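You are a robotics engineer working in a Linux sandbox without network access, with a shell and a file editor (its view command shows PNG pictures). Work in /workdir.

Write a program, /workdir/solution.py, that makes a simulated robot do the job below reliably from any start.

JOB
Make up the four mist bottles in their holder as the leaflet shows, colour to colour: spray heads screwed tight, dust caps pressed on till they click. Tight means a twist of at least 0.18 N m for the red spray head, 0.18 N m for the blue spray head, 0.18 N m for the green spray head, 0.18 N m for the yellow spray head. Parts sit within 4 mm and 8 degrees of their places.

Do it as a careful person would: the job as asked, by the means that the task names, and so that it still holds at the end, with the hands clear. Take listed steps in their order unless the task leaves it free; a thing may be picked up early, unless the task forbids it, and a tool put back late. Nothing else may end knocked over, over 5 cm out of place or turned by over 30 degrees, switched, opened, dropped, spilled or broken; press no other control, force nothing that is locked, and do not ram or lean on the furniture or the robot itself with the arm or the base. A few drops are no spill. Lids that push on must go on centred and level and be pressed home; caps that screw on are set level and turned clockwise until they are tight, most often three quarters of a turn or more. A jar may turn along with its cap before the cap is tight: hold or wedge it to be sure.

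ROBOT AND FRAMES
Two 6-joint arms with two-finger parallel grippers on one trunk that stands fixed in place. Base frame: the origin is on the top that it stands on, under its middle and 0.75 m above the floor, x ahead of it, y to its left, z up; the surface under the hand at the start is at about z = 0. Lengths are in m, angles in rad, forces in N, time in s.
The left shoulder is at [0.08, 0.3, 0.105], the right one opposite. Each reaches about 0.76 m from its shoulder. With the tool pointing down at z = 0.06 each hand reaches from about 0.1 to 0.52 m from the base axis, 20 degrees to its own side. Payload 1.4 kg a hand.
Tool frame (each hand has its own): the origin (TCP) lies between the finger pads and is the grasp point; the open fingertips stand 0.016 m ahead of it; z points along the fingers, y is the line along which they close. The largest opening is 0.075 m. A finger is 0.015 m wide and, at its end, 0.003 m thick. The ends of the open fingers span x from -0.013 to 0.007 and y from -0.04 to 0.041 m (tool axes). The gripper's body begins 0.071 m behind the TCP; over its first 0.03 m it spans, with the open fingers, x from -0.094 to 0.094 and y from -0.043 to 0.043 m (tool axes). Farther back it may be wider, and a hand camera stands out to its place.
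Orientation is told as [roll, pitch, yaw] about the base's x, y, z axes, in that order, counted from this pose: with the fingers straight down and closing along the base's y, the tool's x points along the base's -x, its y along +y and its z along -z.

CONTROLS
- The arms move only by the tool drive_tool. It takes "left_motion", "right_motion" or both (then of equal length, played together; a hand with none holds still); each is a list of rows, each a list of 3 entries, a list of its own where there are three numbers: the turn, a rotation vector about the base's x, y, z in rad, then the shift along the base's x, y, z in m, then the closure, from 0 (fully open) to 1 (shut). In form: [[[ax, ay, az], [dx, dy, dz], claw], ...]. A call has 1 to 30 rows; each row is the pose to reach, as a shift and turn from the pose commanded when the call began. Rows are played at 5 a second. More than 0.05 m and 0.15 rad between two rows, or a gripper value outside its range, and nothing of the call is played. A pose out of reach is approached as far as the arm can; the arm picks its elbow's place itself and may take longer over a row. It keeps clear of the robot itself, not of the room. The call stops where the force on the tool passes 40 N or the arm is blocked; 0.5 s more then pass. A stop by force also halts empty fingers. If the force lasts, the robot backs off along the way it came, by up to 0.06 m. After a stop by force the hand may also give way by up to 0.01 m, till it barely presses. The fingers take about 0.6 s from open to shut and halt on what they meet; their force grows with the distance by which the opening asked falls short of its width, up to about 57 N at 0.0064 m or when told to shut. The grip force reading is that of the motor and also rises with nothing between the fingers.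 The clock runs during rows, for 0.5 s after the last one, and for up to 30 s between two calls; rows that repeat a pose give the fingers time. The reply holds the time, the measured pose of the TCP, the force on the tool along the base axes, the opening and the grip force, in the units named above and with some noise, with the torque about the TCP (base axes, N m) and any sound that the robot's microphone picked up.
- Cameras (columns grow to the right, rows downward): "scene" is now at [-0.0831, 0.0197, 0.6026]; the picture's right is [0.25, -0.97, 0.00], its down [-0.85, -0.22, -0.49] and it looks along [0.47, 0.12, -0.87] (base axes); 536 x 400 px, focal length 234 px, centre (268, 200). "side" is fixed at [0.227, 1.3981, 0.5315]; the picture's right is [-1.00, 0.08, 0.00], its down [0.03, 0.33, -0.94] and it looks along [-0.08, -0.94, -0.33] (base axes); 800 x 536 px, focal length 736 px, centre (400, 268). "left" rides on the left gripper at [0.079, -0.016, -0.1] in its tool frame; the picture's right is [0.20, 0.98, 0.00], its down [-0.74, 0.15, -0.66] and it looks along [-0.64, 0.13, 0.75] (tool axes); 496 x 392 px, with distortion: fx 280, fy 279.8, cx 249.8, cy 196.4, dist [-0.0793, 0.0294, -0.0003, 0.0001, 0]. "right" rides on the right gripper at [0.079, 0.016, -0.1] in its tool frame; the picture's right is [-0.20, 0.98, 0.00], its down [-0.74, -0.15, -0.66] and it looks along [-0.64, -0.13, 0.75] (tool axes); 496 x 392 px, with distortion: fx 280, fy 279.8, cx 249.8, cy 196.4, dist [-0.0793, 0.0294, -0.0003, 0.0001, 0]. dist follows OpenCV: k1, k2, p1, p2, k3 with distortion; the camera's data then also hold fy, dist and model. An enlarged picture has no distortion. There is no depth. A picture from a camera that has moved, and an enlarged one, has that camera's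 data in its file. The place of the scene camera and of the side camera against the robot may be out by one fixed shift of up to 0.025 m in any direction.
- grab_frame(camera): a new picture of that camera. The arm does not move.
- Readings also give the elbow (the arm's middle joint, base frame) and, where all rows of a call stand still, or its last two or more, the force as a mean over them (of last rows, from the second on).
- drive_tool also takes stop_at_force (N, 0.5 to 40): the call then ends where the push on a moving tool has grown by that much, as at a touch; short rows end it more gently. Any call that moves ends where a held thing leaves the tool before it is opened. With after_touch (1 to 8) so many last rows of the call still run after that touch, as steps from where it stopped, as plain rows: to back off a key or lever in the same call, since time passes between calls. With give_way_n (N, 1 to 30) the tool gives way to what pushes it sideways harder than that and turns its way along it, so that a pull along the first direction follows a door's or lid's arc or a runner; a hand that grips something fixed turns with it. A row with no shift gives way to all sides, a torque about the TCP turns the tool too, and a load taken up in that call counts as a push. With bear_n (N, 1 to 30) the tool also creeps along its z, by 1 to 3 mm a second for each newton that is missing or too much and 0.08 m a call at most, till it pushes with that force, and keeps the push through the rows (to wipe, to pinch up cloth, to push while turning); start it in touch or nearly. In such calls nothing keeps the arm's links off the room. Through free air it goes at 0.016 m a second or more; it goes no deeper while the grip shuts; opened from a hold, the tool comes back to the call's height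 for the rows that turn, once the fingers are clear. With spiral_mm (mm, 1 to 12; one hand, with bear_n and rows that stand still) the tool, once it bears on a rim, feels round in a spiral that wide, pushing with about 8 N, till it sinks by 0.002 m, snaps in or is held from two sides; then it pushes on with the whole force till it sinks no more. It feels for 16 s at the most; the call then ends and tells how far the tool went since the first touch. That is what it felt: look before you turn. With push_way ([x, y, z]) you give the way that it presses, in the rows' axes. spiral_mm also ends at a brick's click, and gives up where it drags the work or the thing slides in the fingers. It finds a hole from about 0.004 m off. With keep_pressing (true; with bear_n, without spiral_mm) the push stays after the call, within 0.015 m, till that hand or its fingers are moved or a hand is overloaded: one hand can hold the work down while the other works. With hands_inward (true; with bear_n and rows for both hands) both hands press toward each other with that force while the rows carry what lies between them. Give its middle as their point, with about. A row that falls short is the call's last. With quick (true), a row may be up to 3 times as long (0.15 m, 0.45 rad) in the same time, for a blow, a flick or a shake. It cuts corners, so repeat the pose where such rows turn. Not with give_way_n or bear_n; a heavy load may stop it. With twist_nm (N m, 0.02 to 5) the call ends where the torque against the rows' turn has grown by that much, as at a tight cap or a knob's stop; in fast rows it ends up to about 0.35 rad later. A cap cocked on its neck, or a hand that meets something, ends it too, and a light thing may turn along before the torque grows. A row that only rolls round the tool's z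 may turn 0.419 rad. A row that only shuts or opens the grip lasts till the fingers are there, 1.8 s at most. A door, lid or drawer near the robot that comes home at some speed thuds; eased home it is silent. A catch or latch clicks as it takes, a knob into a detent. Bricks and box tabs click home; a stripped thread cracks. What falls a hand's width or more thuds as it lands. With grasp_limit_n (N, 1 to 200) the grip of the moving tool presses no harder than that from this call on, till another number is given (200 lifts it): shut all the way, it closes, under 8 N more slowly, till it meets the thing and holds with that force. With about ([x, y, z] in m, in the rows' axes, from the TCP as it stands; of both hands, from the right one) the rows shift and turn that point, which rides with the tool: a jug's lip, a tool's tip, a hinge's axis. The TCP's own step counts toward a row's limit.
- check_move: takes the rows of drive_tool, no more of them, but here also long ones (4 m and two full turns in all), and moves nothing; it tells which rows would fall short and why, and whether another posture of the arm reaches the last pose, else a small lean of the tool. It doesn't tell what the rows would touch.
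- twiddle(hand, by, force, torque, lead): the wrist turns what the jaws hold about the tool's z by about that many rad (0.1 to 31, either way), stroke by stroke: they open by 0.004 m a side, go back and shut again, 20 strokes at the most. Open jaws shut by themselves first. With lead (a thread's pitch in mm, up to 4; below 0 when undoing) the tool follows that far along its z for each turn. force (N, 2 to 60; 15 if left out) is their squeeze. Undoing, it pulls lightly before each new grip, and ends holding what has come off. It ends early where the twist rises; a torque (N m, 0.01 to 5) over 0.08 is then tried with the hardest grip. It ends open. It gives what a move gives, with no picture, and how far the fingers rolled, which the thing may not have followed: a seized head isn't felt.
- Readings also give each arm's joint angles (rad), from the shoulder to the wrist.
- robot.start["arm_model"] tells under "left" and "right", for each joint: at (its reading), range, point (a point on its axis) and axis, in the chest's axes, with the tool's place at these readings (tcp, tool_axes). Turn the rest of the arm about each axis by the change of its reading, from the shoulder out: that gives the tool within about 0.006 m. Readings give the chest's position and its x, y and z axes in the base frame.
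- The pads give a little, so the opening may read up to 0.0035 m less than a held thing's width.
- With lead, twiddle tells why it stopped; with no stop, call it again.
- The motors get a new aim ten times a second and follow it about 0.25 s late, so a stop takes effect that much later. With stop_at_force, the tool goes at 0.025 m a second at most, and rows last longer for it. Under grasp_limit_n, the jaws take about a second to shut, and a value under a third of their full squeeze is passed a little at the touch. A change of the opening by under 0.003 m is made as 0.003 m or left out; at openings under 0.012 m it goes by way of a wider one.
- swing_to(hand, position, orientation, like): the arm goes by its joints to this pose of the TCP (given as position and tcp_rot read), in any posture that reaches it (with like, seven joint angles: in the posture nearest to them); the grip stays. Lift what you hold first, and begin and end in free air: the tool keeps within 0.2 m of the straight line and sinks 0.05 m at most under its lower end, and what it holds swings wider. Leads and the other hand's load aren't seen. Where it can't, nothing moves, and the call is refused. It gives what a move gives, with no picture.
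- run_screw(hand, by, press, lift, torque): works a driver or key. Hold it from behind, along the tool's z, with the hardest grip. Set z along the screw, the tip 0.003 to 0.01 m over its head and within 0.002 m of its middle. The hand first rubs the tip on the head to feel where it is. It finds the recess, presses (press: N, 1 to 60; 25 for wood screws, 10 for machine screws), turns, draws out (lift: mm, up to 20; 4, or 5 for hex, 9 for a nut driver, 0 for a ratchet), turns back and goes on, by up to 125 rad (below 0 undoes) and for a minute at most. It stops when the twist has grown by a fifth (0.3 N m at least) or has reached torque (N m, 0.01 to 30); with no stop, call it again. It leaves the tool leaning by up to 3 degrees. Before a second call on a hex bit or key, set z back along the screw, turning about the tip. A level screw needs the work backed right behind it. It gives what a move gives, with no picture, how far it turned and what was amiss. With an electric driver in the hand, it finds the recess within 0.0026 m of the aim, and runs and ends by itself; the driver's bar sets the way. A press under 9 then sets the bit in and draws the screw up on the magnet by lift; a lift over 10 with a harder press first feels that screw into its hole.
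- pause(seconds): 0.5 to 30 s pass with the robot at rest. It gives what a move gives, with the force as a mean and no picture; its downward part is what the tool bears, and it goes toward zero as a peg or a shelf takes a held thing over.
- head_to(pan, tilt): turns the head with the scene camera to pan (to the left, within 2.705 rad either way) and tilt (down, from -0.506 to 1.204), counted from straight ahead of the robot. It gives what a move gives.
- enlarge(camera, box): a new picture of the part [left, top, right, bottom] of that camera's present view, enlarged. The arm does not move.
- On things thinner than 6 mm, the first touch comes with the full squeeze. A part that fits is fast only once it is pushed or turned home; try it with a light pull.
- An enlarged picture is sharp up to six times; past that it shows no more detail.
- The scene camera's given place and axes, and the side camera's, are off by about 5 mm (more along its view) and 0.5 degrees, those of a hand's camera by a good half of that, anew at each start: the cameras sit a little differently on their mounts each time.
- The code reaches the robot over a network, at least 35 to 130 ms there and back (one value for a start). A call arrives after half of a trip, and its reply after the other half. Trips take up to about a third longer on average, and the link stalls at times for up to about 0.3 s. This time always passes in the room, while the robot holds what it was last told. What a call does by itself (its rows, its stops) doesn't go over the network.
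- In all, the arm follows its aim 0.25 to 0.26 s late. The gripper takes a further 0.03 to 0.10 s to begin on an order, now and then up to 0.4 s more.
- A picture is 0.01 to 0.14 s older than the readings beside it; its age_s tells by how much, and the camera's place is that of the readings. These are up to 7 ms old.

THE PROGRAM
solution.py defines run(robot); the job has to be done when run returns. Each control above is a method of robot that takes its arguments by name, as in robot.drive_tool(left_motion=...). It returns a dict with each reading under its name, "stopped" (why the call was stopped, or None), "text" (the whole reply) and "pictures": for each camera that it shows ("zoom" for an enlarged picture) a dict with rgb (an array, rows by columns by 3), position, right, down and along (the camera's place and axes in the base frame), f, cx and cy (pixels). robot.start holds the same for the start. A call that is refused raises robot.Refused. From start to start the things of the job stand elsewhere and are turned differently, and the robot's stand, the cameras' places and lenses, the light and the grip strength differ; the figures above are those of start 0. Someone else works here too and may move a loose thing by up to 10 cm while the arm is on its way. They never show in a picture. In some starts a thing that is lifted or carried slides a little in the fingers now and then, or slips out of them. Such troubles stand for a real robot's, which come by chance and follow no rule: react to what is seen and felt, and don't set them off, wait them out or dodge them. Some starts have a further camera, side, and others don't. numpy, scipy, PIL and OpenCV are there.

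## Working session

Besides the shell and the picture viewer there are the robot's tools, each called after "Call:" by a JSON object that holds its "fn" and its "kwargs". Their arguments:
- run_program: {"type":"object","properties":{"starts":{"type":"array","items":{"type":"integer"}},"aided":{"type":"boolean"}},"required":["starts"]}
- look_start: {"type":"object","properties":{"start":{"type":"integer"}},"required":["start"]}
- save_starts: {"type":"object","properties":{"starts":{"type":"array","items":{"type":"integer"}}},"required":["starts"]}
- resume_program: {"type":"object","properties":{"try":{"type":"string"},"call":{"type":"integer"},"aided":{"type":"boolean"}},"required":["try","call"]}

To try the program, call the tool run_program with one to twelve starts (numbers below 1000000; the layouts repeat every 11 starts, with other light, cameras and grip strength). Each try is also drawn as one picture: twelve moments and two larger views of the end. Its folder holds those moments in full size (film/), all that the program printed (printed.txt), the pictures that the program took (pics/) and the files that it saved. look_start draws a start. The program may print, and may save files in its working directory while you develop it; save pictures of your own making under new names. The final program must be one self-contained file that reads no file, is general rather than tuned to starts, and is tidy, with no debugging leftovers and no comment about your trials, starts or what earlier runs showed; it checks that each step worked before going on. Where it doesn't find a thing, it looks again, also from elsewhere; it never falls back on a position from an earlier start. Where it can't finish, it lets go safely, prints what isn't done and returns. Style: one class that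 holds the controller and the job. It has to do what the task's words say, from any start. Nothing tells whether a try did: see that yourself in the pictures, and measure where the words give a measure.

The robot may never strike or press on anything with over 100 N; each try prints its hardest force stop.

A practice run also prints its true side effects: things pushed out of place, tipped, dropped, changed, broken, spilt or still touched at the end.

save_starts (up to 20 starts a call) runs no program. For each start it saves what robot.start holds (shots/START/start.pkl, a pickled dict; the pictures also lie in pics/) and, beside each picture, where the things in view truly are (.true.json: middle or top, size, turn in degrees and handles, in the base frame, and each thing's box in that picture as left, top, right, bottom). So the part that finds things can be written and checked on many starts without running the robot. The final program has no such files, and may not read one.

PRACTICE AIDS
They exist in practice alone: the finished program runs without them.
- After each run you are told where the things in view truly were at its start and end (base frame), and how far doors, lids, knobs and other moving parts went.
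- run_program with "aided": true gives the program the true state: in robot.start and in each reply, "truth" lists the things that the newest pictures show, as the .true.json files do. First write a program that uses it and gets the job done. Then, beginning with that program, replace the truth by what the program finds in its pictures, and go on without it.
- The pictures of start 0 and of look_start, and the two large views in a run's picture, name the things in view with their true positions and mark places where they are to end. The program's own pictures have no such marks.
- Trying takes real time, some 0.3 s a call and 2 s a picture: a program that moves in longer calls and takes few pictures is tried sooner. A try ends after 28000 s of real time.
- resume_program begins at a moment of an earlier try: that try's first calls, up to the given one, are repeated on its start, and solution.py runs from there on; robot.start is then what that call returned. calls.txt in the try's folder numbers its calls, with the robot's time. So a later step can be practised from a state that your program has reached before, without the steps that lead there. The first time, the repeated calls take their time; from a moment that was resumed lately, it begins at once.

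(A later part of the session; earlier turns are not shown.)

```bash
cd /workdir; cat src/c_est.py src/d_see.py
```

```text
class MistBottleJob:
    """The controller of both arms and the job that they do."""

    def __init__(self, robot):
        self.robot = robot
        self.errors, self.covariance = np.zeros(0), np.zeros((0, 0))
        self.scene_slot = self.add_errors([0.015] * 3 + [0.003, 0.003, 0.005] + [0.007] * 3)
        self.gains = {name: white_balance(picture["rgb"]) for name, picture in robot.start["pictures"].items()}
        self.random = np.random.default_rng(1)
        self.snaps = 0
        self.things, self.arms = [], []
        self.add_arm("left", 1)
        self.add_arm("right", -1)
        self.note(robot.start)
        self.lenses = {name: self.as_view(name, robot.start["pictures"][name]) for name in ("scene", "left", "right")}
        self.leaflet, self.holder, self.rack, self.jaws = map(self.add_thing, ("leaflet", "holder", "rack", "jaws"))
        self.bottles, self.heads, self.caps = ([self.add_thing(kind, colour) for colour in COLOURS]
                                               for kind in ("bottle", "head", "cap"))
        self.tubes = [self.add_thing("tube") for _ in SLOTS]
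        self.stacks = list(zip(self.bottles, self.tubes, self.heads, self.caps))
        for hole, (bottle, tube, head, cap) in zip(HOLES, self.stacks):
            for part, support in ((bottle, self.holder), (tube, bottle), (head, bottle), (cap, head)):
                part.support, part.seat = support, pose(hole * (part is bottle)) @ SEATS[part.kind]

    def add_arm(self, name, side):
        """`home` is where the readings put its shoulder, `base` where that is believed to be."""
        home = pose((0.06, 0.3 * side, 0.105))
        arm = Record(name=name, kind="arm", side=side, home=home, base=home, held=None, retreat=None,
                     joints=None, aim=None, gap=0.075, claw=0.0,
                     stand=self.add_errors([0.015] * 3 + [0.012, 0.012, 1e-5]),
                     offsets=self.add_errors([0.025, 0.025, 0.03, 0.045, 0.03, 0.045]),
                     sag=self.add_errors([1e-5, 0.002, 0.003, 0.007, 0.007, 0.007]),
                     drift=self.add_errors(DRIFT),
                     mount=self.add_errors([0.002, 0.002, 0.005] + [0.0035] * 3))
        self.errors[arm.sag] = SAG
        self.arms.append(arm)
        for tool in home @ pose(WELL_READ) @ DOWN:
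            arm.joints = solve_joints(home, tool)
            frame, rows = self.locate(arm)
            self.observe(rows[:3], (tool - frame)[:3, 3], np.full(3, 0.006))

    def note(self, reply):
        """Takes in the readings of a reply."""
        self.snaps += any(line.startswith("heard") and ("snap" in line or "click" in line)
                          for line in reply.get("text", "").splitlines())
        for arm in self.arms:
            q = reply[arm.name + "_joint angles"]
            joints = np.array([-arm.side * q[0], q[1], q[3], q[4], arm.side * (math.pi / 2 - q[5]), -arm.side * q[6]])
            tool = pose(reply[arm.name + "_position"], Rotation.from_euler(
                "xyz", reply[arm.name + "_tcp_rot"]).as_matrix()) @ DOWN
            finer = solve_joints(arm.home, tool)
            if abs(finer - joints).max() < 0.003:
                joints = finer
            if abs(joints - arm.joints).max() > 0.004:
                kept = np.exp(-np.linalg.norm(joints - arm.joints) / 1.5)
                self.errors[arm.drift] *= kept
                self.rewrite(arm.drift, kept * self.selector(arm.drift), DRIFT * math.sqrt(1 - kept ** 2))
            arm.joints, arm.gap = joints, reply[arm.name + "_finger_gap"]
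        return reply

    # ------------------------------------------------------------ the filter

    def add_errors(self, sigmas):
        start, count = len(self.errors), len(sigmas)
        self.errors = np.r_[self.errors, np.zeros(count)]
        self.covariance = np.pad(self.covariance, (0, count))
        self.covariance[start:, start:] = np.diag(np.square(sigmas))
        return slice(start, start + count)

    def selector(self, slot):
        return np.eye(slot.stop - slot.start, len(self.errors), slot.start)

    def rewrite(self, slot, rows, sigmas):
        """Makes the errors in a slot a linear mix of all errors, plus fresh noise."""
        cross = rows @ self.covariance
        self.covariance[slot], self.covariance[:, slot] = cross, cross.T
        self.covariance[slot, slot] = cross @ rows.T + np.diag(np.square(sigmas))

    def loosen(self, thing, sigmas):
        """Allows for a move of a thing against its parent; a held one turns about the jaws."""
        spread = lever(thing.local[:3, 3] * (thing.parent in self.arms)) * sigmas
        self.covariance[thing.slot, thing.slot] += spread @ spread.T

    def joint_errors(self, arm, joints):
        torques = weight_torques(link_frames(arm.base, joints))
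        return self.errors[arm.offsets] + self.errors[arm.drift] + self.errors[arm.sag] * torques

    def true_joints(self, arm):
        return arm.joints + self.joint_errors(arm, arm.joints)

    def frame(self, node):
        """Where a hand or a thing is believed to be."""
        if node is None:
            return pose()
        if node.kind == "arm":
            return tool_pose(node.base, self.true_joints(node))
        return self.frame(node.parent) @ node.local

    def locate(self, node):
        """Its frame, and how the filter's errors move that frame."""
        if node is None:
            return pose(), np.zeros((6, len(self.errors)))
        if node.kind == "arm":
            frames = link_frames(node.base, self.true_joints(node))
            rows = (self.selector(node.offsets) + self.selector(node.drift)
                    + weight_torques(frames)[:, None] * self.selector(node.sag))
            return frames[6], (jacobian(frames, frames[6, :3, 3]) @ rows
                               + lever((frames[6] - node.base)[:3, 3]) @ self.selector(node.stand))
        parent, rows = self.locate(node.parent)
        frame = parent @ node.local
        return frame, lever(frame[:3, 3] - parent[:3, 3]) @ rows + twice(parent[:3, :3]) @ self.selector(node.slot)

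    def locate_camera(self, view):
        if view.arm is None:
            shift, mount = np.split(self.errors[self.scene_slot], [3])
            own_shift, own_mount = np.split(self.selector(self.scene_slot), [3])
            frame = pose(shift) @ view.given @ nudged(pose(), mount)
            return frame, np.pad(own_shift, ((0, 3), (0, 0))) + twice(frame[:3, :3]) @ own_mount
        hand, rows = self.locate(view.arm)
        frame = hand @ CAMERA_MOUNTS[view.arm.name] @ nudged(pose(), self.errors[view.arm.mount])
        return frame, lever(frame[:3, 3] - hand[:3, 3]) @ rows + twice(frame[:3, :3]) @ self.selector(view.arm.mount)

    def relative(self, located, reference):
        """How the errors move one located frame against another, and the covariance of that."""
        rows = located[1] - lever(located[0][:3, 3] - reference[0][:3, 3]) @ reference[1]
        return rows, rows @ self.covariance @ rows.T

    def correct(self, rows, information, evidence):
        cross = self.covariance @ rows.T
        gain = cross @ np.linalg.inv(np.eye(len(rows)) + information @ rows @ cross)
        self.errors += gain @ evidence
        self.covariance -= gain @ information @ cross.T
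        self.covariance = (self.covariance + self.covariance.T) / 2
        for thing in self.things:
            thing.local = nudged(thing.local, self.errors[thing.slot])
            self.errors[thing.slot] = 0
        for arm in self.arms:
            arm.base = nudged(arm.home, self.errors[arm.stand])

    def observe(self, rows, misses, sigmas):
        self.correct(rows, np.diag(1 / np.square(sigmas)), misses / np.square(sigmas))

    def add_thing(self, kind, colour=None):
        thing = Record(slot=self.add_errors([0.01] * 6), kind=kind, colour=colour, form=SHAPES[kind],
                       name=" ".join(filter(None, (colour, NAMES[kind]))),
                       known=False, parent=None, local=pose(), sense=0.0, score=0.0, done=False, tries=0)
        self.things.append(thing)
        return thing

    def put(self, thing, parent, local, sigmas):
        """Sets a thing's pose on a parent afresh."""
        thing.parent, thing.local, thing.known = parent, local, True
        self.rewrite(thing.slot, 0 * self.selector(thing.slot), sigmas)

    def hand_over(self, thing, parent):
        """Lets a thing ride on another parent from where it now is."""
        located, base = self.locate(thing), self.locate(parent)
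        thing.parent, thing.local = parent, inverse(base[0]) @ located[0]
        self.rewrite(thing.slot, twice(base[0][:3, :3].T) @ self.relative(located, base)[0], np.zeros(6))

    def flip(self, thing):
        """Turns a thing that looks alike either way end for end."""
        flipped = thing.local @ FLIPS[thing.kind]
        self.rewrite(thing.slot, lever(flipped[:3, 3] - thing.local[:3, 3]) @ self.selector(thing.slot), np.zeros(6))
        thing.local, thing.sense = flipped, -thing.sense

    # ------------------------------------------------------------ seeing

    def as_view(self, camera, picture):
        arm = next((arm for arm in self.arms if arm.name == camera), None)
        rgb = picture["rgb"].astype(np.float32) * self.gains[camera].astype(np.float32)
        rough = rgb.mean(2) - cv2.blur(rgb.mean(2), (5, 5))
        view = Record(name=camera, arm=arm, rgb=rgb, f=picture["f"], given=camera_pose(picture), layers={},
                      centre=np.array([picture["cx"], picture["cy"]]) - 0.5,
                      grain=np.array([5, 4, 1.2]) + np.median(abs(rough)))
        view.pose = self.locate_camera(view)[0]
        return view

    def shoot(self, camera, points=None, margin=0.012):
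        """A picture of a camera's whole view, or enlarged round some points."""
        lens = self.lenses[camera]
        size = np.array(lens.rgb.shape[1::-1])
        half = middle = size / 2
        if points is not None:
            lens.pose = self.locate_camera(lens)[0]
            around = points[:, None] + margin * np.vstack([lens.pose[:3, :2].T, -lens.pose[:3, :2].T])
            pixels = project(lens, around.reshape(-1, 3)).clip(0, size)
            half = size * np.clip((np.ptp(pixels, axis=0) / size).max(), 1 / 6, 1) / 2
            middle = np.clip((pixels.min(0) + pixels.max(0)) / 2, half, size - half)
        box = [round(float(edge)) for edge in np.r_[middle - half, middle + half]]
        return self.as_view(camera, self.robot.enlarge(camera=camera, box=box)["pictures"]["zoom"])

    def turn_head(self, pan, tilt):
        self.note(self.robot.head_to(pan=float(pan), tilt=float(np.clip(tilt, 0, 1.2))))
        self.lenses["scene"] = self.shoot("scene")
        return self.lenses["scene"]

    def face(self, points):
        """Turns the head to some points unless they are well in view."""
        lens = self.lenses["scene"]
        if not in_frame(lens, project(lens, points), 50).all():
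            sight = points.mean(0) - lens.pose[:3, 3]
            self.turn_head(np.clip(heading(sight), -1.3, 1.3), math.atan2(-sight[2], math.hypot(*sight[:2])))

    def bounds(self, *things):
        return np.vstack([carry(self.frame(thing), thing.form.corners) for thing in things])

    def bodies(self, parked=False):
        """All that is known to stand in the room, the robot too, as (owner, shape, frame)."""
        result = [(thing, thing.form, self.frame(thing)) for thing in self.things if thing.known]
        if self.leaflet.known:
            result.append((self.leaflet, BACKDROP, self.frame(self.leaflet) @ inverse(EASEL)))
        for arm in self.arms:
            frames = link_frames(arm.base, PARK if parked else self.true_joints(arm))
            result += [(arm, form, frames[link] @ offset) for link, form, offset in arm_shapes(arm.side, arm.gap)]
        return result + [(None, form, frame) for form, frame in FIXTURES]

    def screens(self, view, owner, middle, radius):
        """Planes of the solids, other than the owner's, that may hide a ball from the camera."""
        eye, found = view.pose[:3, 3], [np.zeros((0, FACETS + 2, 4))]
        for other, form, frame in self.bodies():
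            centre = frame[:3] @ np.r_[form.middle, 1] - eye
            share = np.clip(centre @ (middle - eye) / np.sum((middle - eye) ** 2), 0, 1)
            near = np.linalg.norm(centre - share * (middle - eye)) < form.radius + radius
            if near and not (owner is not None and other is owner):
                found.append(form.planes @ inverse(frame))
        return np.concatenate(found)

    def measure(self, view, thing):
        """Fits a thing in a view without believing it yet."""
        camera, located = self.locate_camera(view), self.locate(thing)
        view.pose = camera[0]
        middle = located[0][:3] @ np.r_[thing.form.middle, 1]
        sight = middle - view.pose[:3, 3]
        field = math.atan2(math.hypot(*view.rgb.shape[:2]) / 2, view.f)
        axis = view.pose[:3, :3] @ np.r_[np.array(view.rgb.shape[1::-1]) / 2 - view.centre, view.f]
        if angle_between(sight, axis) > 1.3 * field + math.asin(min(1, thing.form.radius / np.linalg.norm(sight))):
            return None
        rows, doubt = self.relative(located, camera)
        screens = self.screens(view, thing.parent if thing is self.jaws else thing, middle, thing.form.radius)
        result = fit(view, thing.form, thing.colour, located[0], doubt + np.diag(FIT_FLOOR ** 2), screens)
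        if result:
            result.rows, result.screens = rows, screens
        return result

    def believe(self, result):
        temper = np.linalg.inv(np.eye(6) + result.information * FIT_FLOOR ** 2)
        self.correct(result.rows, temper @ result.information, temper @ result.evidence)

    def convincing(self, thing, result, stricter=0.0):
        return (result is not None and result.quality > GOOD_FIT[thing.kind] + stricter
                and result.surprise < 25 and result.good.sum() > 12)

    def leeway(self, thing):
        return SLIP if thing.parent in self.arms else PLAY if thing.parent else SHOVE

    def see(self, view, wanted=()):
        """Corrects the filter with every known thing that shows, and gives those things.

        A wanted thing that is not where it should be is sought farther and farther off.
        """
        seen = []
        known = [thing for kind in GOOD_FIT for thing in self.things if thing.kind == kind]
        for thing, widen in [(thing, 0) for thing in known] + list(itertools.product(wanted, (1, 3))):
            if thing.known and thing not in seen:
                before = self.covariance.copy()
                self.loosen(thing, widen * self.leeway(thing))
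                result = self.measure(view, thing)
                if self.convincing(thing, result, 0.04 * widen):
                    self.believe(result)
                    self.tell_ends(view, thing, result)
                    seen.append(thing)
                else:
                    self.covariance = before
        return seen

    def tell_ends(self, view, thing, result):
        """Gathers the evidence on which way round a loose cap or the holder lies."""
        if thing.kind in HINTS and thing.parent in [None] + self.arms and thing.sense < 3:
            thing.sense += HINTS[thing.kind](view, result.frame, result.screens)
            if thing.sense < 0:
                self.flip(thing)

    def doubt(self, thing, reference, height=0.0):
        """The standard error, sideways, of a point on a thing's axis against another thing."""
        frame, rows = self.locate(thing)
        point = frame @ pose(height * Z), lever(height * frame[:3, 2]) @ rows
        return math.sqrt(np.trace(self.relative(point, self.locate(reference))[1][:2, :2]))

    # ------------------------------------------------------------ finding

    def distance(self, point):
        """From the nearer shoulder."""
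        return min(np.linalg.norm(point - arm.base[:3, 3]) for arm in self.arms)

    def adopt(self, view, thing, frame, result):
        """Takes a thing to rest on the table as fitted, starting from that frame."""
        self.put(thing, None, frame, on_table(0.1, 1))
        result.rows = self.relative(self.locate(thing), self.locate_camera(view))[0]
        self.believe(result)
        thing.sense = 0.0

    def find_large(self, thing, views):
        """Seeks the leaflet, the holder or the rack by its pattern, and makes sure from nearer."""
        guesses = []
        for view in views:
            view.pose = self.locate_camera(view)[0]
            for match, frame in scan(view, PATTERNS[thing.kind], RESTS[thing.kind][0], CELLS[thing.kind]):
                for shift in (-0.048, 0, 0.048) if thing is self.rack else (0,):
                    self.put(thing, None, frame @ pose(shift * X), on_table(0.008, 0.05))
                    result = self.measure(view, thing)
                    if result and result.good.sum() > 20 and (thing is not self.leaflet or frame[0, 1] > 0.4):
                        guesses.append((match * result.quality, laid_down(thing.kind, result.frame)))
        for _, frame in sorted(guesses, key=lambda guess: -guess[0])[:4]:
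            self.put(thing, None, frame, on_table(0.008, 0.03))
            self.face(self.bounds(thing))
            view = self.shoot("scene", self.bounds(thing), 0.03)
            result = self.measure(view, thing)
            if self.convincing(thing, result):
                self.adopt(view, thing, frame, result)
                self.tell_ends(view, thing, result)
                return
        thing.known = False

    def strays(self, view, colour):
        """The patches of a colour that no known part explains and that may be a part on the table."""
        view.pose = self.locate_camera(view)[0]
        for patch in blobs(view, colour, 5):
            explained = np.zeros(len(patch), bool)
            for thing in self.things:
                if thing.known and thing.colour == colour:
                    border = 2 + 0.004 * view.f / np.linalg.norm(self.frame(thing)[:3, 3] - view.pose[:3, 3])
                    explained |= silhouette(view, thing.form, self.frame(thing), border)[tuple(patch.astype(int).T[::-1])]
            patch, spots = patch[~explained], []
            for height in (0.014, 0.07) if explained.mean() < 0.7 else ():
                spot = on_level(view, patch.mean(0), height)[0]
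                scale = view.f / ((spot - view.pose[:3, 3]) @ view.pose[:3, 2])
                if 0.0001 < len(patch) / scale ** 2 < 0.005 and self.distance(spot) < 0.74 and spot[0] > -0.12:
                    spots += [spot] * int(unhidden(view, spot[None] + 0.008 * Z, self.screens(view, None, spot, 0))[0])
            if spots:
                yield patch, np.array(spots)

    def identify(self, view, colour, patch):
        """Tries every loose part of a colour, in every way that it can rest, on a patch."""
        tries, middle = [], on_level(view, patch.mean(0), 0.04)[0]
        for thing in self.things:
            if thing.colour != colour or thing.known and thing.parent is not None:
                continue
            screens = self.screens(view, thing, middle, 0.12)
            doubt = np.diag(on_table(0.014 if thing.kind == "bottle" else 0.003, 0.17) ** 2 + FIT_FLOOR ** 2)
            doubt[2, 2] += 0.002 ** 2
            for rest, rise in itertools.product(RESTS[thing.kind], (0, -0.024, 0.024)):
                if rise and not (thing.kind == "bottle" and is_upright(rest)):
                    continue
                spot = on_level(view, patch.mean(0), rest[2] @ (0, 0, MIDDLES[thing.kind] + rise, 1))[0] * (1, 1, 0)
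                yaws = [0] if is_upright(rest) else np.arange(0, math.pi if thing.kind == "cap" else math.tau, 0.449)
                for frame in pose(spot) @ turn(2, np.array(yaws)) @ rest:
                    result = fit(view, thing.form, colour, frame, doubt, screens)
                    if self.convincing(thing, result):
                        result.screens = screens
                        score = result.quality * coverage(view, thing.kind, colour, result, patch, screens)
                        tries.append((score, thing, frame, result))
        score, thing, frame, result = max(tries, key=lambda each: each[0], default=(0, None, None, None))
        if score > (thing.score + 0.1 if thing and thing.known else 0.5):
            thing.score = score
            self.adopt(view, thing, frame, result)
            self.tell_ends(view, thing, result)

    def missing(self, colour):
        return [thing for thing in self.things if thing.colour == colour and not thing.known]

    def search(self, view):
        """Looks closely at the stray patches in a camera's present view while their colour is missing."""
        for colour in COLOURS:
            for _, spots in self.strays(view, colour) if self.missing(colour) else ():
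                close = self.shoot(view.name, spots, 0.085)
                for patch, _ in self.strays(close, colour):
                    if self.missing(colour) and in_frame(close, patch, 8).all():
                        self.identify(close, colour, patch)
                if not self.missing(colour):
                    break
```

```bash
cd /workdir; cat src/e_plan.py src/f_move.py src/g_job.py
```

```text
    # ------------------------------------------------------------ planning

    def world(self, arm, ignored=None, parked=True):
        """What an arm has to keep clear of, with the other arm parked or where it is."""
        skipped = [each for each in (arm, arm.held, ignored) if each]
        return obstacles([body for body in self.bodies(parked) if body[0] not in skipped]
                         + [(None, OUT_OF_BOUNDS, pose())])

    def headroom(self):
        """The height to keep above while a bottle may stand unseen."""
        return 0.0 if all(bottle.known for bottle in self.bottles) else 0.15

    def room(self, arm, joints):
        return joint_room(joints - self.errors[arm.offsets])

    def rate(self, arm, tools, way, world):
        """Merits, from 0 (impossible) to 1, of tool poses that are reached along the tool and from above."""
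        flat = tools.reshape(-1, 4, 4)
        merits = np.where((abs(flat[:, 2, 1]) < 0.45) & (flat[:, 2, 2] < 0.7), 1.0, 0.0)
        joints = np.zeros((5, len(flat), 6))
        for stage, (back, lift) in zip(joints, ((0, 0), (1, 0), (0, 1), (0.5, 0), (0, 0.5))):
            alive = merits > 0
            stage[alive] = solve_joints(arm.base, pose(lift * way.lift * Z) @ flat[alive] @ pose(-back * way.back * Z))
            merits[alive] = np.minimum(merits[alive], (self.room(arm, stage[alive]) - 0.04) / 0.12)
        for stage, spare in zip(joints, (0.001, 0.004, 0.004, 0.001, 0.001)):
            alive = np.flatnonzero(merits > 0)
            for some in np.array_split(alive, len(alive) // 400 + 1) if len(alive) else ():
                room = clearance(arm, stage[some], way.opening, world, enough=0.007 + spare)
                merits[some] = np.minimum(merits[some], (room - spare) / 0.007)
        alive = merits > 0
        merits[alive] *= 1 - 0.04 * abs(joints[0, alive, 4:]).sum(1)
        return merits.clip(0).reshape(tools.shape[:-2])

    def grip_merits(self, thing, frames, way, ignored=None):
        """Merits by frame, arm, spin and grip."""
        tools = spun(np.array(frames))[:, :, None] @ way.grips
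        return np.stack([self.rate(arm, tools, way, self.world(arm, ignored)) for arm in self.arms], axis=1)

    def free_rests(self, thing, arms):
        """Batches of rest poses on clear table, the handiest for these arms first."""
        spots = np.array(list(itertools.product(np.arange(0.1, 0.55, 0.045), np.arange(-0.63, 0.64, 0.045), [0.03])))
        world = obstacles([body for body in self.bodies(parked=True) if body[0] is not thing])
        room = distances(carry(world.inverse, spots), world.sizes[:, None]).min(0)
        awkward = sum(abs(np.linalg.norm((spots - arm.base[:3, 3])[:, :2], axis=1) - 0.3) for arm in arms)
        awkward += self.random.uniform(0, 0.06, len(spots)) - room.clip(0, 0.1)
        spots = spots[np.argsort(awkward)][room[np.argsort(awkward)] > thing.form.radius + 0.025]
        rests = [SPINS[:1] @ rest if is_upright(rest) else SPINS[::3] @ rest
                 for rest in RESTS[thing.kind][:2 if thing.kind == "bottle" else 1]]
        for first in range(0, min(len(spots), 24), 3):
            yield (pose(spots[first:first + 3] * (1, 1, 0))[:, None] @ np.vstack(rests)).reshape(-1, 4, 4)

    def plan_relay(self, thing, first, last):
        """A rest on the table between a first and a last grip, whose merits are given by arm and grip."""
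        best = Record(merit=0, frame=None, merits=None)
        arms = [self.arms[merits.max(1).argmax()] for merits in (first, last)]
        for tried, rests in enumerate(self.free_rests(thing, arms)):
            merits = self.grip_merits(thing, rests, STYLES[thing.kind], thing).max(2)
            down, up = (np.minimum(merits, ends).max((1, 2)) for ends in (first, last))
            index = np.argmax(np.minimum(down, up) + 0.1 * (down + up))
            if min(down[index], up[index]) > best.merit:
                best = Record(merit=min(down[index], up[index]), frame=rests[index], merits=merits[index])
            if best.merit > min(first.max(), last.max(), 0.6) * (0.9 - 0.1 * tried):
                break
        return best

    def plan_pick(self, thing, goal):
        """The arm and the tool's pose on the thing, for the goal or for a relay."""
        way, frame = STYLES[thing.kind], self.frame(thing)
        here, there = self.grip_merits(thing, [frame, goal], way, thing)
        onward = there.max(1)
        direct = np.minimum(here.max(1), onward).max()
        if direct < 0.15 and min(here.max(), onward.max()) > direct + 0.05:
            relay = self.plan_relay(thing, here.max(1), onward)
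            onward = relay.merits if relay.merit > direct + 0.05 else onward
        both = np.minimum(here, onward[:, None])
        if both.max() <= 0:
            raise RuntimeError(f"no grip takes the {thing.name} to its place")
        score = np.sqrt(both) + 0.2 * (here + onward[:, None]) - way.dislike
        score += self.random.uniform(0, min(0.12 * thing.tries, 0.4), score.shape)
        arm, spin, grip = np.unravel_index(np.where(both > 0, score, -1).argmax(), score.shape)
        return self.arms[arm], inverse(frame) @ spun(frame)[spin] @ way.grips[grip]

    def plan_place(self, arm, goal):
        """The best turn about its axis in which the held thing can be put at a goal, and its merit."""
        frames = spun(goal)
        merits = self.rate(arm, frames @ inverse(arm.held.local), STYLES[arm.held.kind], self.world(arm))
        steady = merits + 0.1 * (np.roll(merits, 1) + np.roll(merits, -1)) * (merits > 0)
        index = np.argmax(steady * self.random.uniform(1 - min(0.15 * arm.held.tries, 0.5), 1, len(merits)))
        return inverse(goal) @ frames[index], merits[index]

    def plan_rest(self, arm, goal=None):
        """A rest on the table for the held thing, if possible one from which it can go on to a goal."""
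        thing, way = arm.held, STYLES[arm.held.kind]
        first = np.zeros((2, len(way.grips)))
        unlike = np.linalg.norm((inverse(way.grips) - thing.local)[:, :3, 2:] * (1, 3), axis=(1, 2))
        first[self.arms.index(arm), unlike.argmin()] = 1
        last = np.ones_like(first) if goal is None else self.grip_merits(thing, [goal], way, thing)[0].max(1)
        return self.plan_relay(thing, first, last)

    def plan_press(self, cap):
        """The arm, and the tool's pose from the cap's origin, to press it with the shut fingertips."""
        way = STYLES["press"]
        merits = self.grip_merits(cap, [pose(self.frame(cap)[:3, 3])], way, cap)[0]
        if merits.max() <= 0:
            raise RuntimeError(f"no hand can press the {cap.name}")
        score = np.sqrt(merits) - 3 * way.dislike + self.random.uniform(0, 0.1 * cap.tries, merits.shape)
        arm, spin, grip = np.unravel_index(np.where(merits > 0, score, -1).argmax(), score.shape)
        return self.arms[arm], SPINS[spin] @ way.grips[grip]

    def plan_strokes(self, head):
        """The arm, the grip and the clockwise run of angles in which a head can be turned farthest."""
        way, plans = STYLES["screw"], []
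        frames = [pose(self.frame(head.parent)[:3, 3] + height * Z) for height in (HEAD_HOME, head.local[2, 3])]
        for arm, merits in zip(self.arms, self.grip_merits(head, frames, way, head).min(0)):
            for grip, column, dislike in zip(way.grips, merits.T, way.dislike):
                run = longest_run(column > 0.1)[:23]
                if len(run) > 2:
                    angles = np.unwrap(run * math.tau / len(SPINS))[::-1]
                    plans.append((math.log(len(run) - 1) - 6 * dislike, arm, grip, angles))
        if not plans:
            raise RuntimeError(f"no hand can turn the {head.name}")
        return max(plans, key=lambda plan: plan[0] + self.random.uniform(0, 0.1 * head.tries))[1:]

    def viewpoint(self, arm, target, ranges, owners, used, along, margin):
        """A posture, unlike the used ones, in which the hand's camera sees a point, best from along an axis."""
        cameras = (pose(target) @ SPINS[::2, None, None, None] @ turn(1, np.array([0.15, 0.5, 0.85, 1.2]))[:, None, None]
                   @ DOWN @ SPINS[::3, None] @ pose(-np.outer(ranges, Z)) @ turn(0, -0.2)).reshape(-1, 4, 4)
        joints = solve_joints(arm.base, cameras @ inverse(CAMERA_MOUNTS[arm.name]))
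        eyes, joints = (each[self.room(arm, joints) > 0.15] for each in (cameras[:, :3, 3], joints))
        planes = np.concatenate([form.planes @ inverse(frame) for other, form, frame in self.bodies()
                                 if other is None or other not in (arm, *owners)])
        score = self.random.uniform(0, 0.2, len(joints)) - 0.15 * np.linalg.norm(joints - arm.joints, axis=1)
        if len(used):
            score += 0.6 * np.linalg.norm(joints[:, None] - used, axis=2).min(1).clip(0, 2.2)
        if along is not None:
            score += 2 * abs(unit(eyes - target) @ along)
        world = self.world(arm, parked=False)
        for some in np.array_split(np.argsort(-score), len(score) // 60 + 1) if len(score) else ():
            good = (pierce(planes, target, eyes[some]).min(1) > 1) & (lowest(arm, joints[some]) > self.headroom())
            good &= clearance(arm, joints[some], arm.gap, world, arm.held, margin) >= margin
            if good.any():
                return joints[some[good.argmax()]]
        return None

    def route(self, arm, goal):
        """Postures between which straight joint moves are clear, from a roadmap that is checked as it is used."""
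        world, ends = self.world(arm, parked=False), np.array([self.true_joints(arm), goal])
        at_ends = clearance(arm, ends, arm.gap, world, arm.held) - 0.001
        least_room = min(0.04, self.room(arm, ends).min() - 0.005)
        floor = min(self.headroom(), lowest(arm, ends).min()) - 0.01

        def free(joints, margin):
            needed = (at_ends + 0.04 * abs(joints[:, None] - ends).max(2)).min(1).clip(None, margin)
            return ((self.room(arm, joints) > least_room) & (lowest(arm, joints) > floor)
                    & (clearance(arm, joints, arm.gap, world, arm.held) >= needed))

        if free(joint_line(*ends, 0.025), 0.025).all():
            return [goal]
        line = np.linspace(*ends, 5)
        raised = np.vstack([line + rise * np.array(way) for rise in (0.12, 0.3, 0.6)
                            for way in ((0, -1, 0, 0, 0, 0), (0, -1, 0, 0.8, 0, 0), (0, -1, 0.8, 0, 0, 0))])
        for margin, count in ((0.025, 60), (0.015, 200), (0.006, 300)):
            around = np.vstack([line, raised, [PARK] * 8])[self.random.integers(len(raised) + 13, size=count)]
            nodes = np.vstack([raised, PARK, around + self.random.normal(0, 0.3, (count, 6))])
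            nodes = np.vstack([ends, nodes[free(nodes, margin)]])
            costs = np.linalg.norm((nodes[:, None] - nodes) * (1.5, 1.5, 1.2, 1, 1, 0.7), axis=2) + 0.3
            checked = set()
            for _ in range(count):
                before = dijkstra(costs, indices=1, return_predecessors=True)[1]
                if before[0] < 0:
                    break
                path = [0]
                while path[-1] != 1:
                    path.append(before[path[-1]])
                for a, b in zip(path, path[1:]):
                    if (a, b) not in checked and not free(joint_line(nodes[a], nodes[b], 0.025), margin).all():
                        costs[a, b] = costs[b, a] = 0
                        break
                    checked.add((a, b))
                else:
                    return nodes[path[1:]]
        return []

    # ------------------------------------------------------------ moving

    def follow(self, arm, postures, pace=1.0, touching=False, **stops):
        """Drives through true postures and gives the reason if that was stopped.

        In free air the rows count from where the arm is, in touch from where it was last sent.
        """
        postures = np.array(postures)
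        if np.isnan(postures).any():
            raise RuntimeError(f"the {arm.name} arm does not reach")
        aims = postures - self.joint_errors(arm, postures - self.joint_errors(arm, postures))
        aims = np.vstack([arm.aim if touching else arm.joints, aims])
        aims = np.vstack([joint_line(a, b, 0.02) for a, b in zip(aims, aims[1:])])
        change = np.diff(tool_pose(arm.home, aims), axis=0)
        effort = np.max([np.linalg.norm(change[:, :3, 3], axis=1) / 0.04, abs(np.diff(aims, axis=0)).max(1) / 0.14,
                         np.linalg.norm(change[:, :3, :3], axis=(1, 2)) / math.sqrt(2) / 0.125], axis=0)
        effort = np.r_[0, np.cumsum(effort + 1e-9)] / pace
        marks = np.r_[np.linspace(0, effort[-1], math.ceil(effort[-1]) + 1), effort[-1]]
        aims = np.array([np.interp(marks, effort, column) for column in aims.T]).T
        for first in range(0, len(aims) - 1, 28):
            start, *poses = tool_pose(arm.home, aims[first:first + 29])
            rows = [[step[3:].tolist(), step[:3].tolist(), arm.claw] for step in (between(start, end) for end in poses)]
            reply = self.note(self.robot.drive_tool(**{arm.name + "_motion": rows}, **stops))
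            arm.aim = arm.joints if reply["stopped"] else aims[-1]
            if reply["stopped"]:
                return reply["stopped"]
        return None

    def move(self, arm, postures, pace=1.0, touching=False):
        stopped = self.follow(arm, postures, pace, touching)
        if stopped:
            raise RuntimeError(stopped)

    def travel(self, arm, goal, optional=False):
        """Goes round everything to a posture and tells whether there was a way."""
        postures = [] if np.isnan(goal).any() else self.route(arm, goal)
        if not len(postures) and not optional:
            raise RuntimeError(f"the {arm.name} arm finds no clear way")
        for posture in postures:
            self.move(arm, [posture])
            if np.linalg.norm(between(self.frame(arm), tool_pose(arm.base, posture))[:3]) > 0.03:
                raise RuntimeError(f"the {arm.name} arm fell short")
        return len(postures) > 0

    def slide(self, arm, goal, pace=0.5, touching=False):
        """Takes the tool to a pose in a straight line."""
        start = self.frame(arm)
        step = between(start, goal)
        count = math.ceil(max(np.linalg.norm(step[:3]) / 0.012, np.linalg.norm(step[3:]) / 0.1, 1))
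        poses = np.array([nudged(start, step * (index + 1) / count) for index in range(count)])
        self.move(arm, solve_joints(arm.base, poses), pace, touching)

    def settle(self, arm, goal, within=0.0007, point=np.zeros(3), rounds=4):
        """Slides to a pose and works off what the soft joints leave at a point of the tool."""
        for _ in range(rounds):
            frame = self.frame(arm)
            miss = lever(frame[:3, :3] @ point) @ between(frame, goal)
            if np.linalg.norm(miss[:3]) < within and np.linalg.norm(miss[3:]) < 0.02:
                break
            self.slide(arm, goal, 0.4)

    def pushing(self, arm, tools, force):
        """Postures to aim for so that the soft arm presses down at these poses."""
        joints = solve_joints(arm.base, tools)
        return np.array([posture - force * jacobian(frames, frames[6, :3, 3])[2] / STIFFNESS
                         for posture, frames in zip(joints, link_frames(arm.base, joints))])

    def set_jaws(self, arm, gap, force=20):
        if gap == 0 or abs(arm.gap - gap) > 0.002:
            arm.claw = float(np.clip(1 - gap / 0.075, 0, 1))
            self.note(self.robot.drive_tool(**{arm.name + "_motion": [[[0, 0, 0], [0, 0, 0], arm.claw]]},
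                                            grasp_limit_n=force))

    def park(self, arm, swing=0.0):
        posture = PARK + np.r_[swing * arm.side, np.zeros(5)]
        if abs(self.true_joints(arm) - posture).max() > 0.15:
            self.travel(arm, posture)

    def other(self, arm):
        return self.arms[arm is self.arms[0]]

    def reach(self, arm, tool):
        """Takes a hand to a pose, with the other one out of the way."""
        self.park(self.other(arm))
        self.travel(arm, solve_joints(arm.base, tool))
        arm.retreat = tool

    def withdraw(self, arm):
        """Goes straight back to the last pose that was clear of the work."""
        tool, arm.retreat = arm.retreat, None
        if tool is not None:
            self.slide(arm, tool)


    # ------------------------------------------------------------ getting to know the table

    def look(self, camera, wanted, points=None):
        """Looks at some points, or at all that a hand's camera shows, and gives the things seen."""
        if camera == "scene":
            self.face(points)
        return self.see(self.shoot(camera, points, 0.03), wanted)

    def take_view(self, arm, target, ranges=(0.2, 0.26), owners=(), used=(), along=None, margin=0.02):
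        """Takes a hand's camera to where it sees a point and tells whether it got there."""
        posture = self.viewpoint(arm, target, ranges, owners, used, along, margin)
        return posture is not None and self.travel(arm, posture, optional=True)

    def view_by_either(self, target, **wishes):
        """The free arm, nearer one first, that could be taken to see a point."""
        for arm in sorted(self.arms, key=lambda arm: np.linalg.norm(target - arm.base[:3, 3])):
            self.park(self.other(arm))
            if not arm.held and self.take_view(arm, target, **wishes):
                return arm
        return None

    def open_spots(self):
        """Points just over the table where a part might lie within reach."""
        world = obstacles(self.bodies())
        free = distances(carry(world.inverse, SPOTS), world.sizes[:, None]).min(0) > 0.005
        if self.leaflet.known:
            x, y, _ = carry(EASEL @ inverse(self.frame(self.leaflet)), SPOTS).T
            free &= (y < np.where(abs(x) < 0.22, 0, 0.2)) & (x < 0.85)
        return SPOTS[free & np.array([self.distance(spot) < 0.66 for spot in SPOTS])]

    def hunt(self, wanted, near):
        """Seeks parts with the scene camera, then with the hands' where that could not see, then everywhere."""
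        spots = self.open_spots()
        apart, unseen = np.linalg.norm(spots[:, None] - spots, axis=2), np.ones(len(spots), bool)
        for by_hand, everywhere in ((False, True), (True, False), (True, True)):
            left = unseen | everywhere
            for _ in range(16):
                if all(thing.known for thing in wanted) or not left.any():
                    break
                appeal = (apart[:, left] < 0.14).sum(1) - 50 * np.linalg.norm(spots - near, axis=1)
                index = np.where(left, appeal, -np.inf).argmax()
                left &= apart[index] > 0.06
                if not by_hand:
                    self.face(spots[index][None])
                    view = self.shoot("scene", spots[index][None], 0.2)
                elif arm := self.view_by_either(spots[index], ranges=(0.26, 0.34)):
                    view = self.shoot(arm.name)
                else:
                    continue
                self.see(view)
                self.search(view)
                framed = in_frame(view, project(view, spots), 20) & (apart[index] < 0.35)
                shown = framed & unhidden(view, spots, self.screens(view, None, spots[index], 0.35))
                unseen &= ~shown
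                left &= ~(shown if by_hand else framed)

    def find_stands(self, wanted):
        """Seeks large things with the scene camera, if need be with the arms swung aside."""
        for swing in (0.0, 0.7, -0.6):
            if not all(thing.known for thing in wanted):
                for arm in self.arms:
                    self.park(arm, swing)
                views = [self.turn_head(pan, 0.95) for pan in (0.7, -0.7, 0.0)]
                for thing in wanted:
                    if not thing.known:
                        self.find_large(thing, views)

    def calibrate(self, arm):
        """Learns the errors of an arm and its camera from views of its jaws and of what has been found."""
        things = [thing for thing in self.things if thing.known and thing.kind in ("head", "cap", "holder", "bottle")]
        places = np.array([self.bounds(thing).mean(0) for thing in things])
        crowd = (np.linalg.norm(places[:, None] - places, axis=2) < 0.2).sum(1).astype(float)
        crowd -= 25 * (np.linalg.norm(places - arm.base[:3, 3], axis=1) - 0.35).clip(0)
        used, good = [], 0
        self.put(self.jaws, arm, pose(), [1e-4] * 6)
        self.jaws.known = False
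        self.park(self.other(arm))
        for _ in range(9):
            index = crowd.argmax()
            crowd -= 2 * (np.linalg.norm(places - places[index], axis=1) < 0.1)
            if self.take_view(arm, places[index], (0.28, 0.36), [things[index]], used, margin=0.025 + 0.02 / (1 + good)):
                used.append(arm.joints)
                view = self.shoot(arm.name)
                result = self.measure(view, self.jaws)
                if result and result.quality > 0.7 and result.surprise < 25:
                    self.believe(result)
                good += len(self.see(view)) >= 2
                self.search(view)
            if good == 4:
                break

    def make_out_ends(self, thing, along):
        """Looks along one of its axes at a thing whose two ends have not been told apart."""
        used = []
        for _ in range(4):
            if thing.sense > 0.6:
                return
            points = self.bounds(thing)
            arm = self.view_by_either(points.mean(0), owners=[thing], used=used, along=self.frame(thing)[:3, along])
            if arm:
                used.append(arm.joints)
                self.look(arm.name, [thing], points)

    def get_ready(self):
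        for arm in self.arms:
            self.move(arm, [arm.joints - (0, 0.8, 0, 0, 0, 0), PARK])
        self.find_stands([self.holder, self.leaflet, self.rack])
        for thing in (self.holder, self.rack):
            if not thing.known:
                raise RuntimeError(f"the {thing.name} was not found")
        for tube, slot in zip(self.tubes, SLOTS):
            self.put(tube, self.rack, pose(slot + 0.011 * Z), [0.0012, 0.0012, 0.0004, 0.01, 0.01, 0.001])
        for pan in (0.0, -0.7, 0.7):
            self.search(self.turn_head(pan, 0.95))
        for arm in self.arms:
            self.calibrate(arm)
        for arm in self.arms:
            self.park(arm)
        self.hunt(self.bottles + self.heads + self.caps, self.frame(self.holder)[:3, 3])
        self.make_out_ends(self.holder, 1)
        self.holder.sense = math.inf
```

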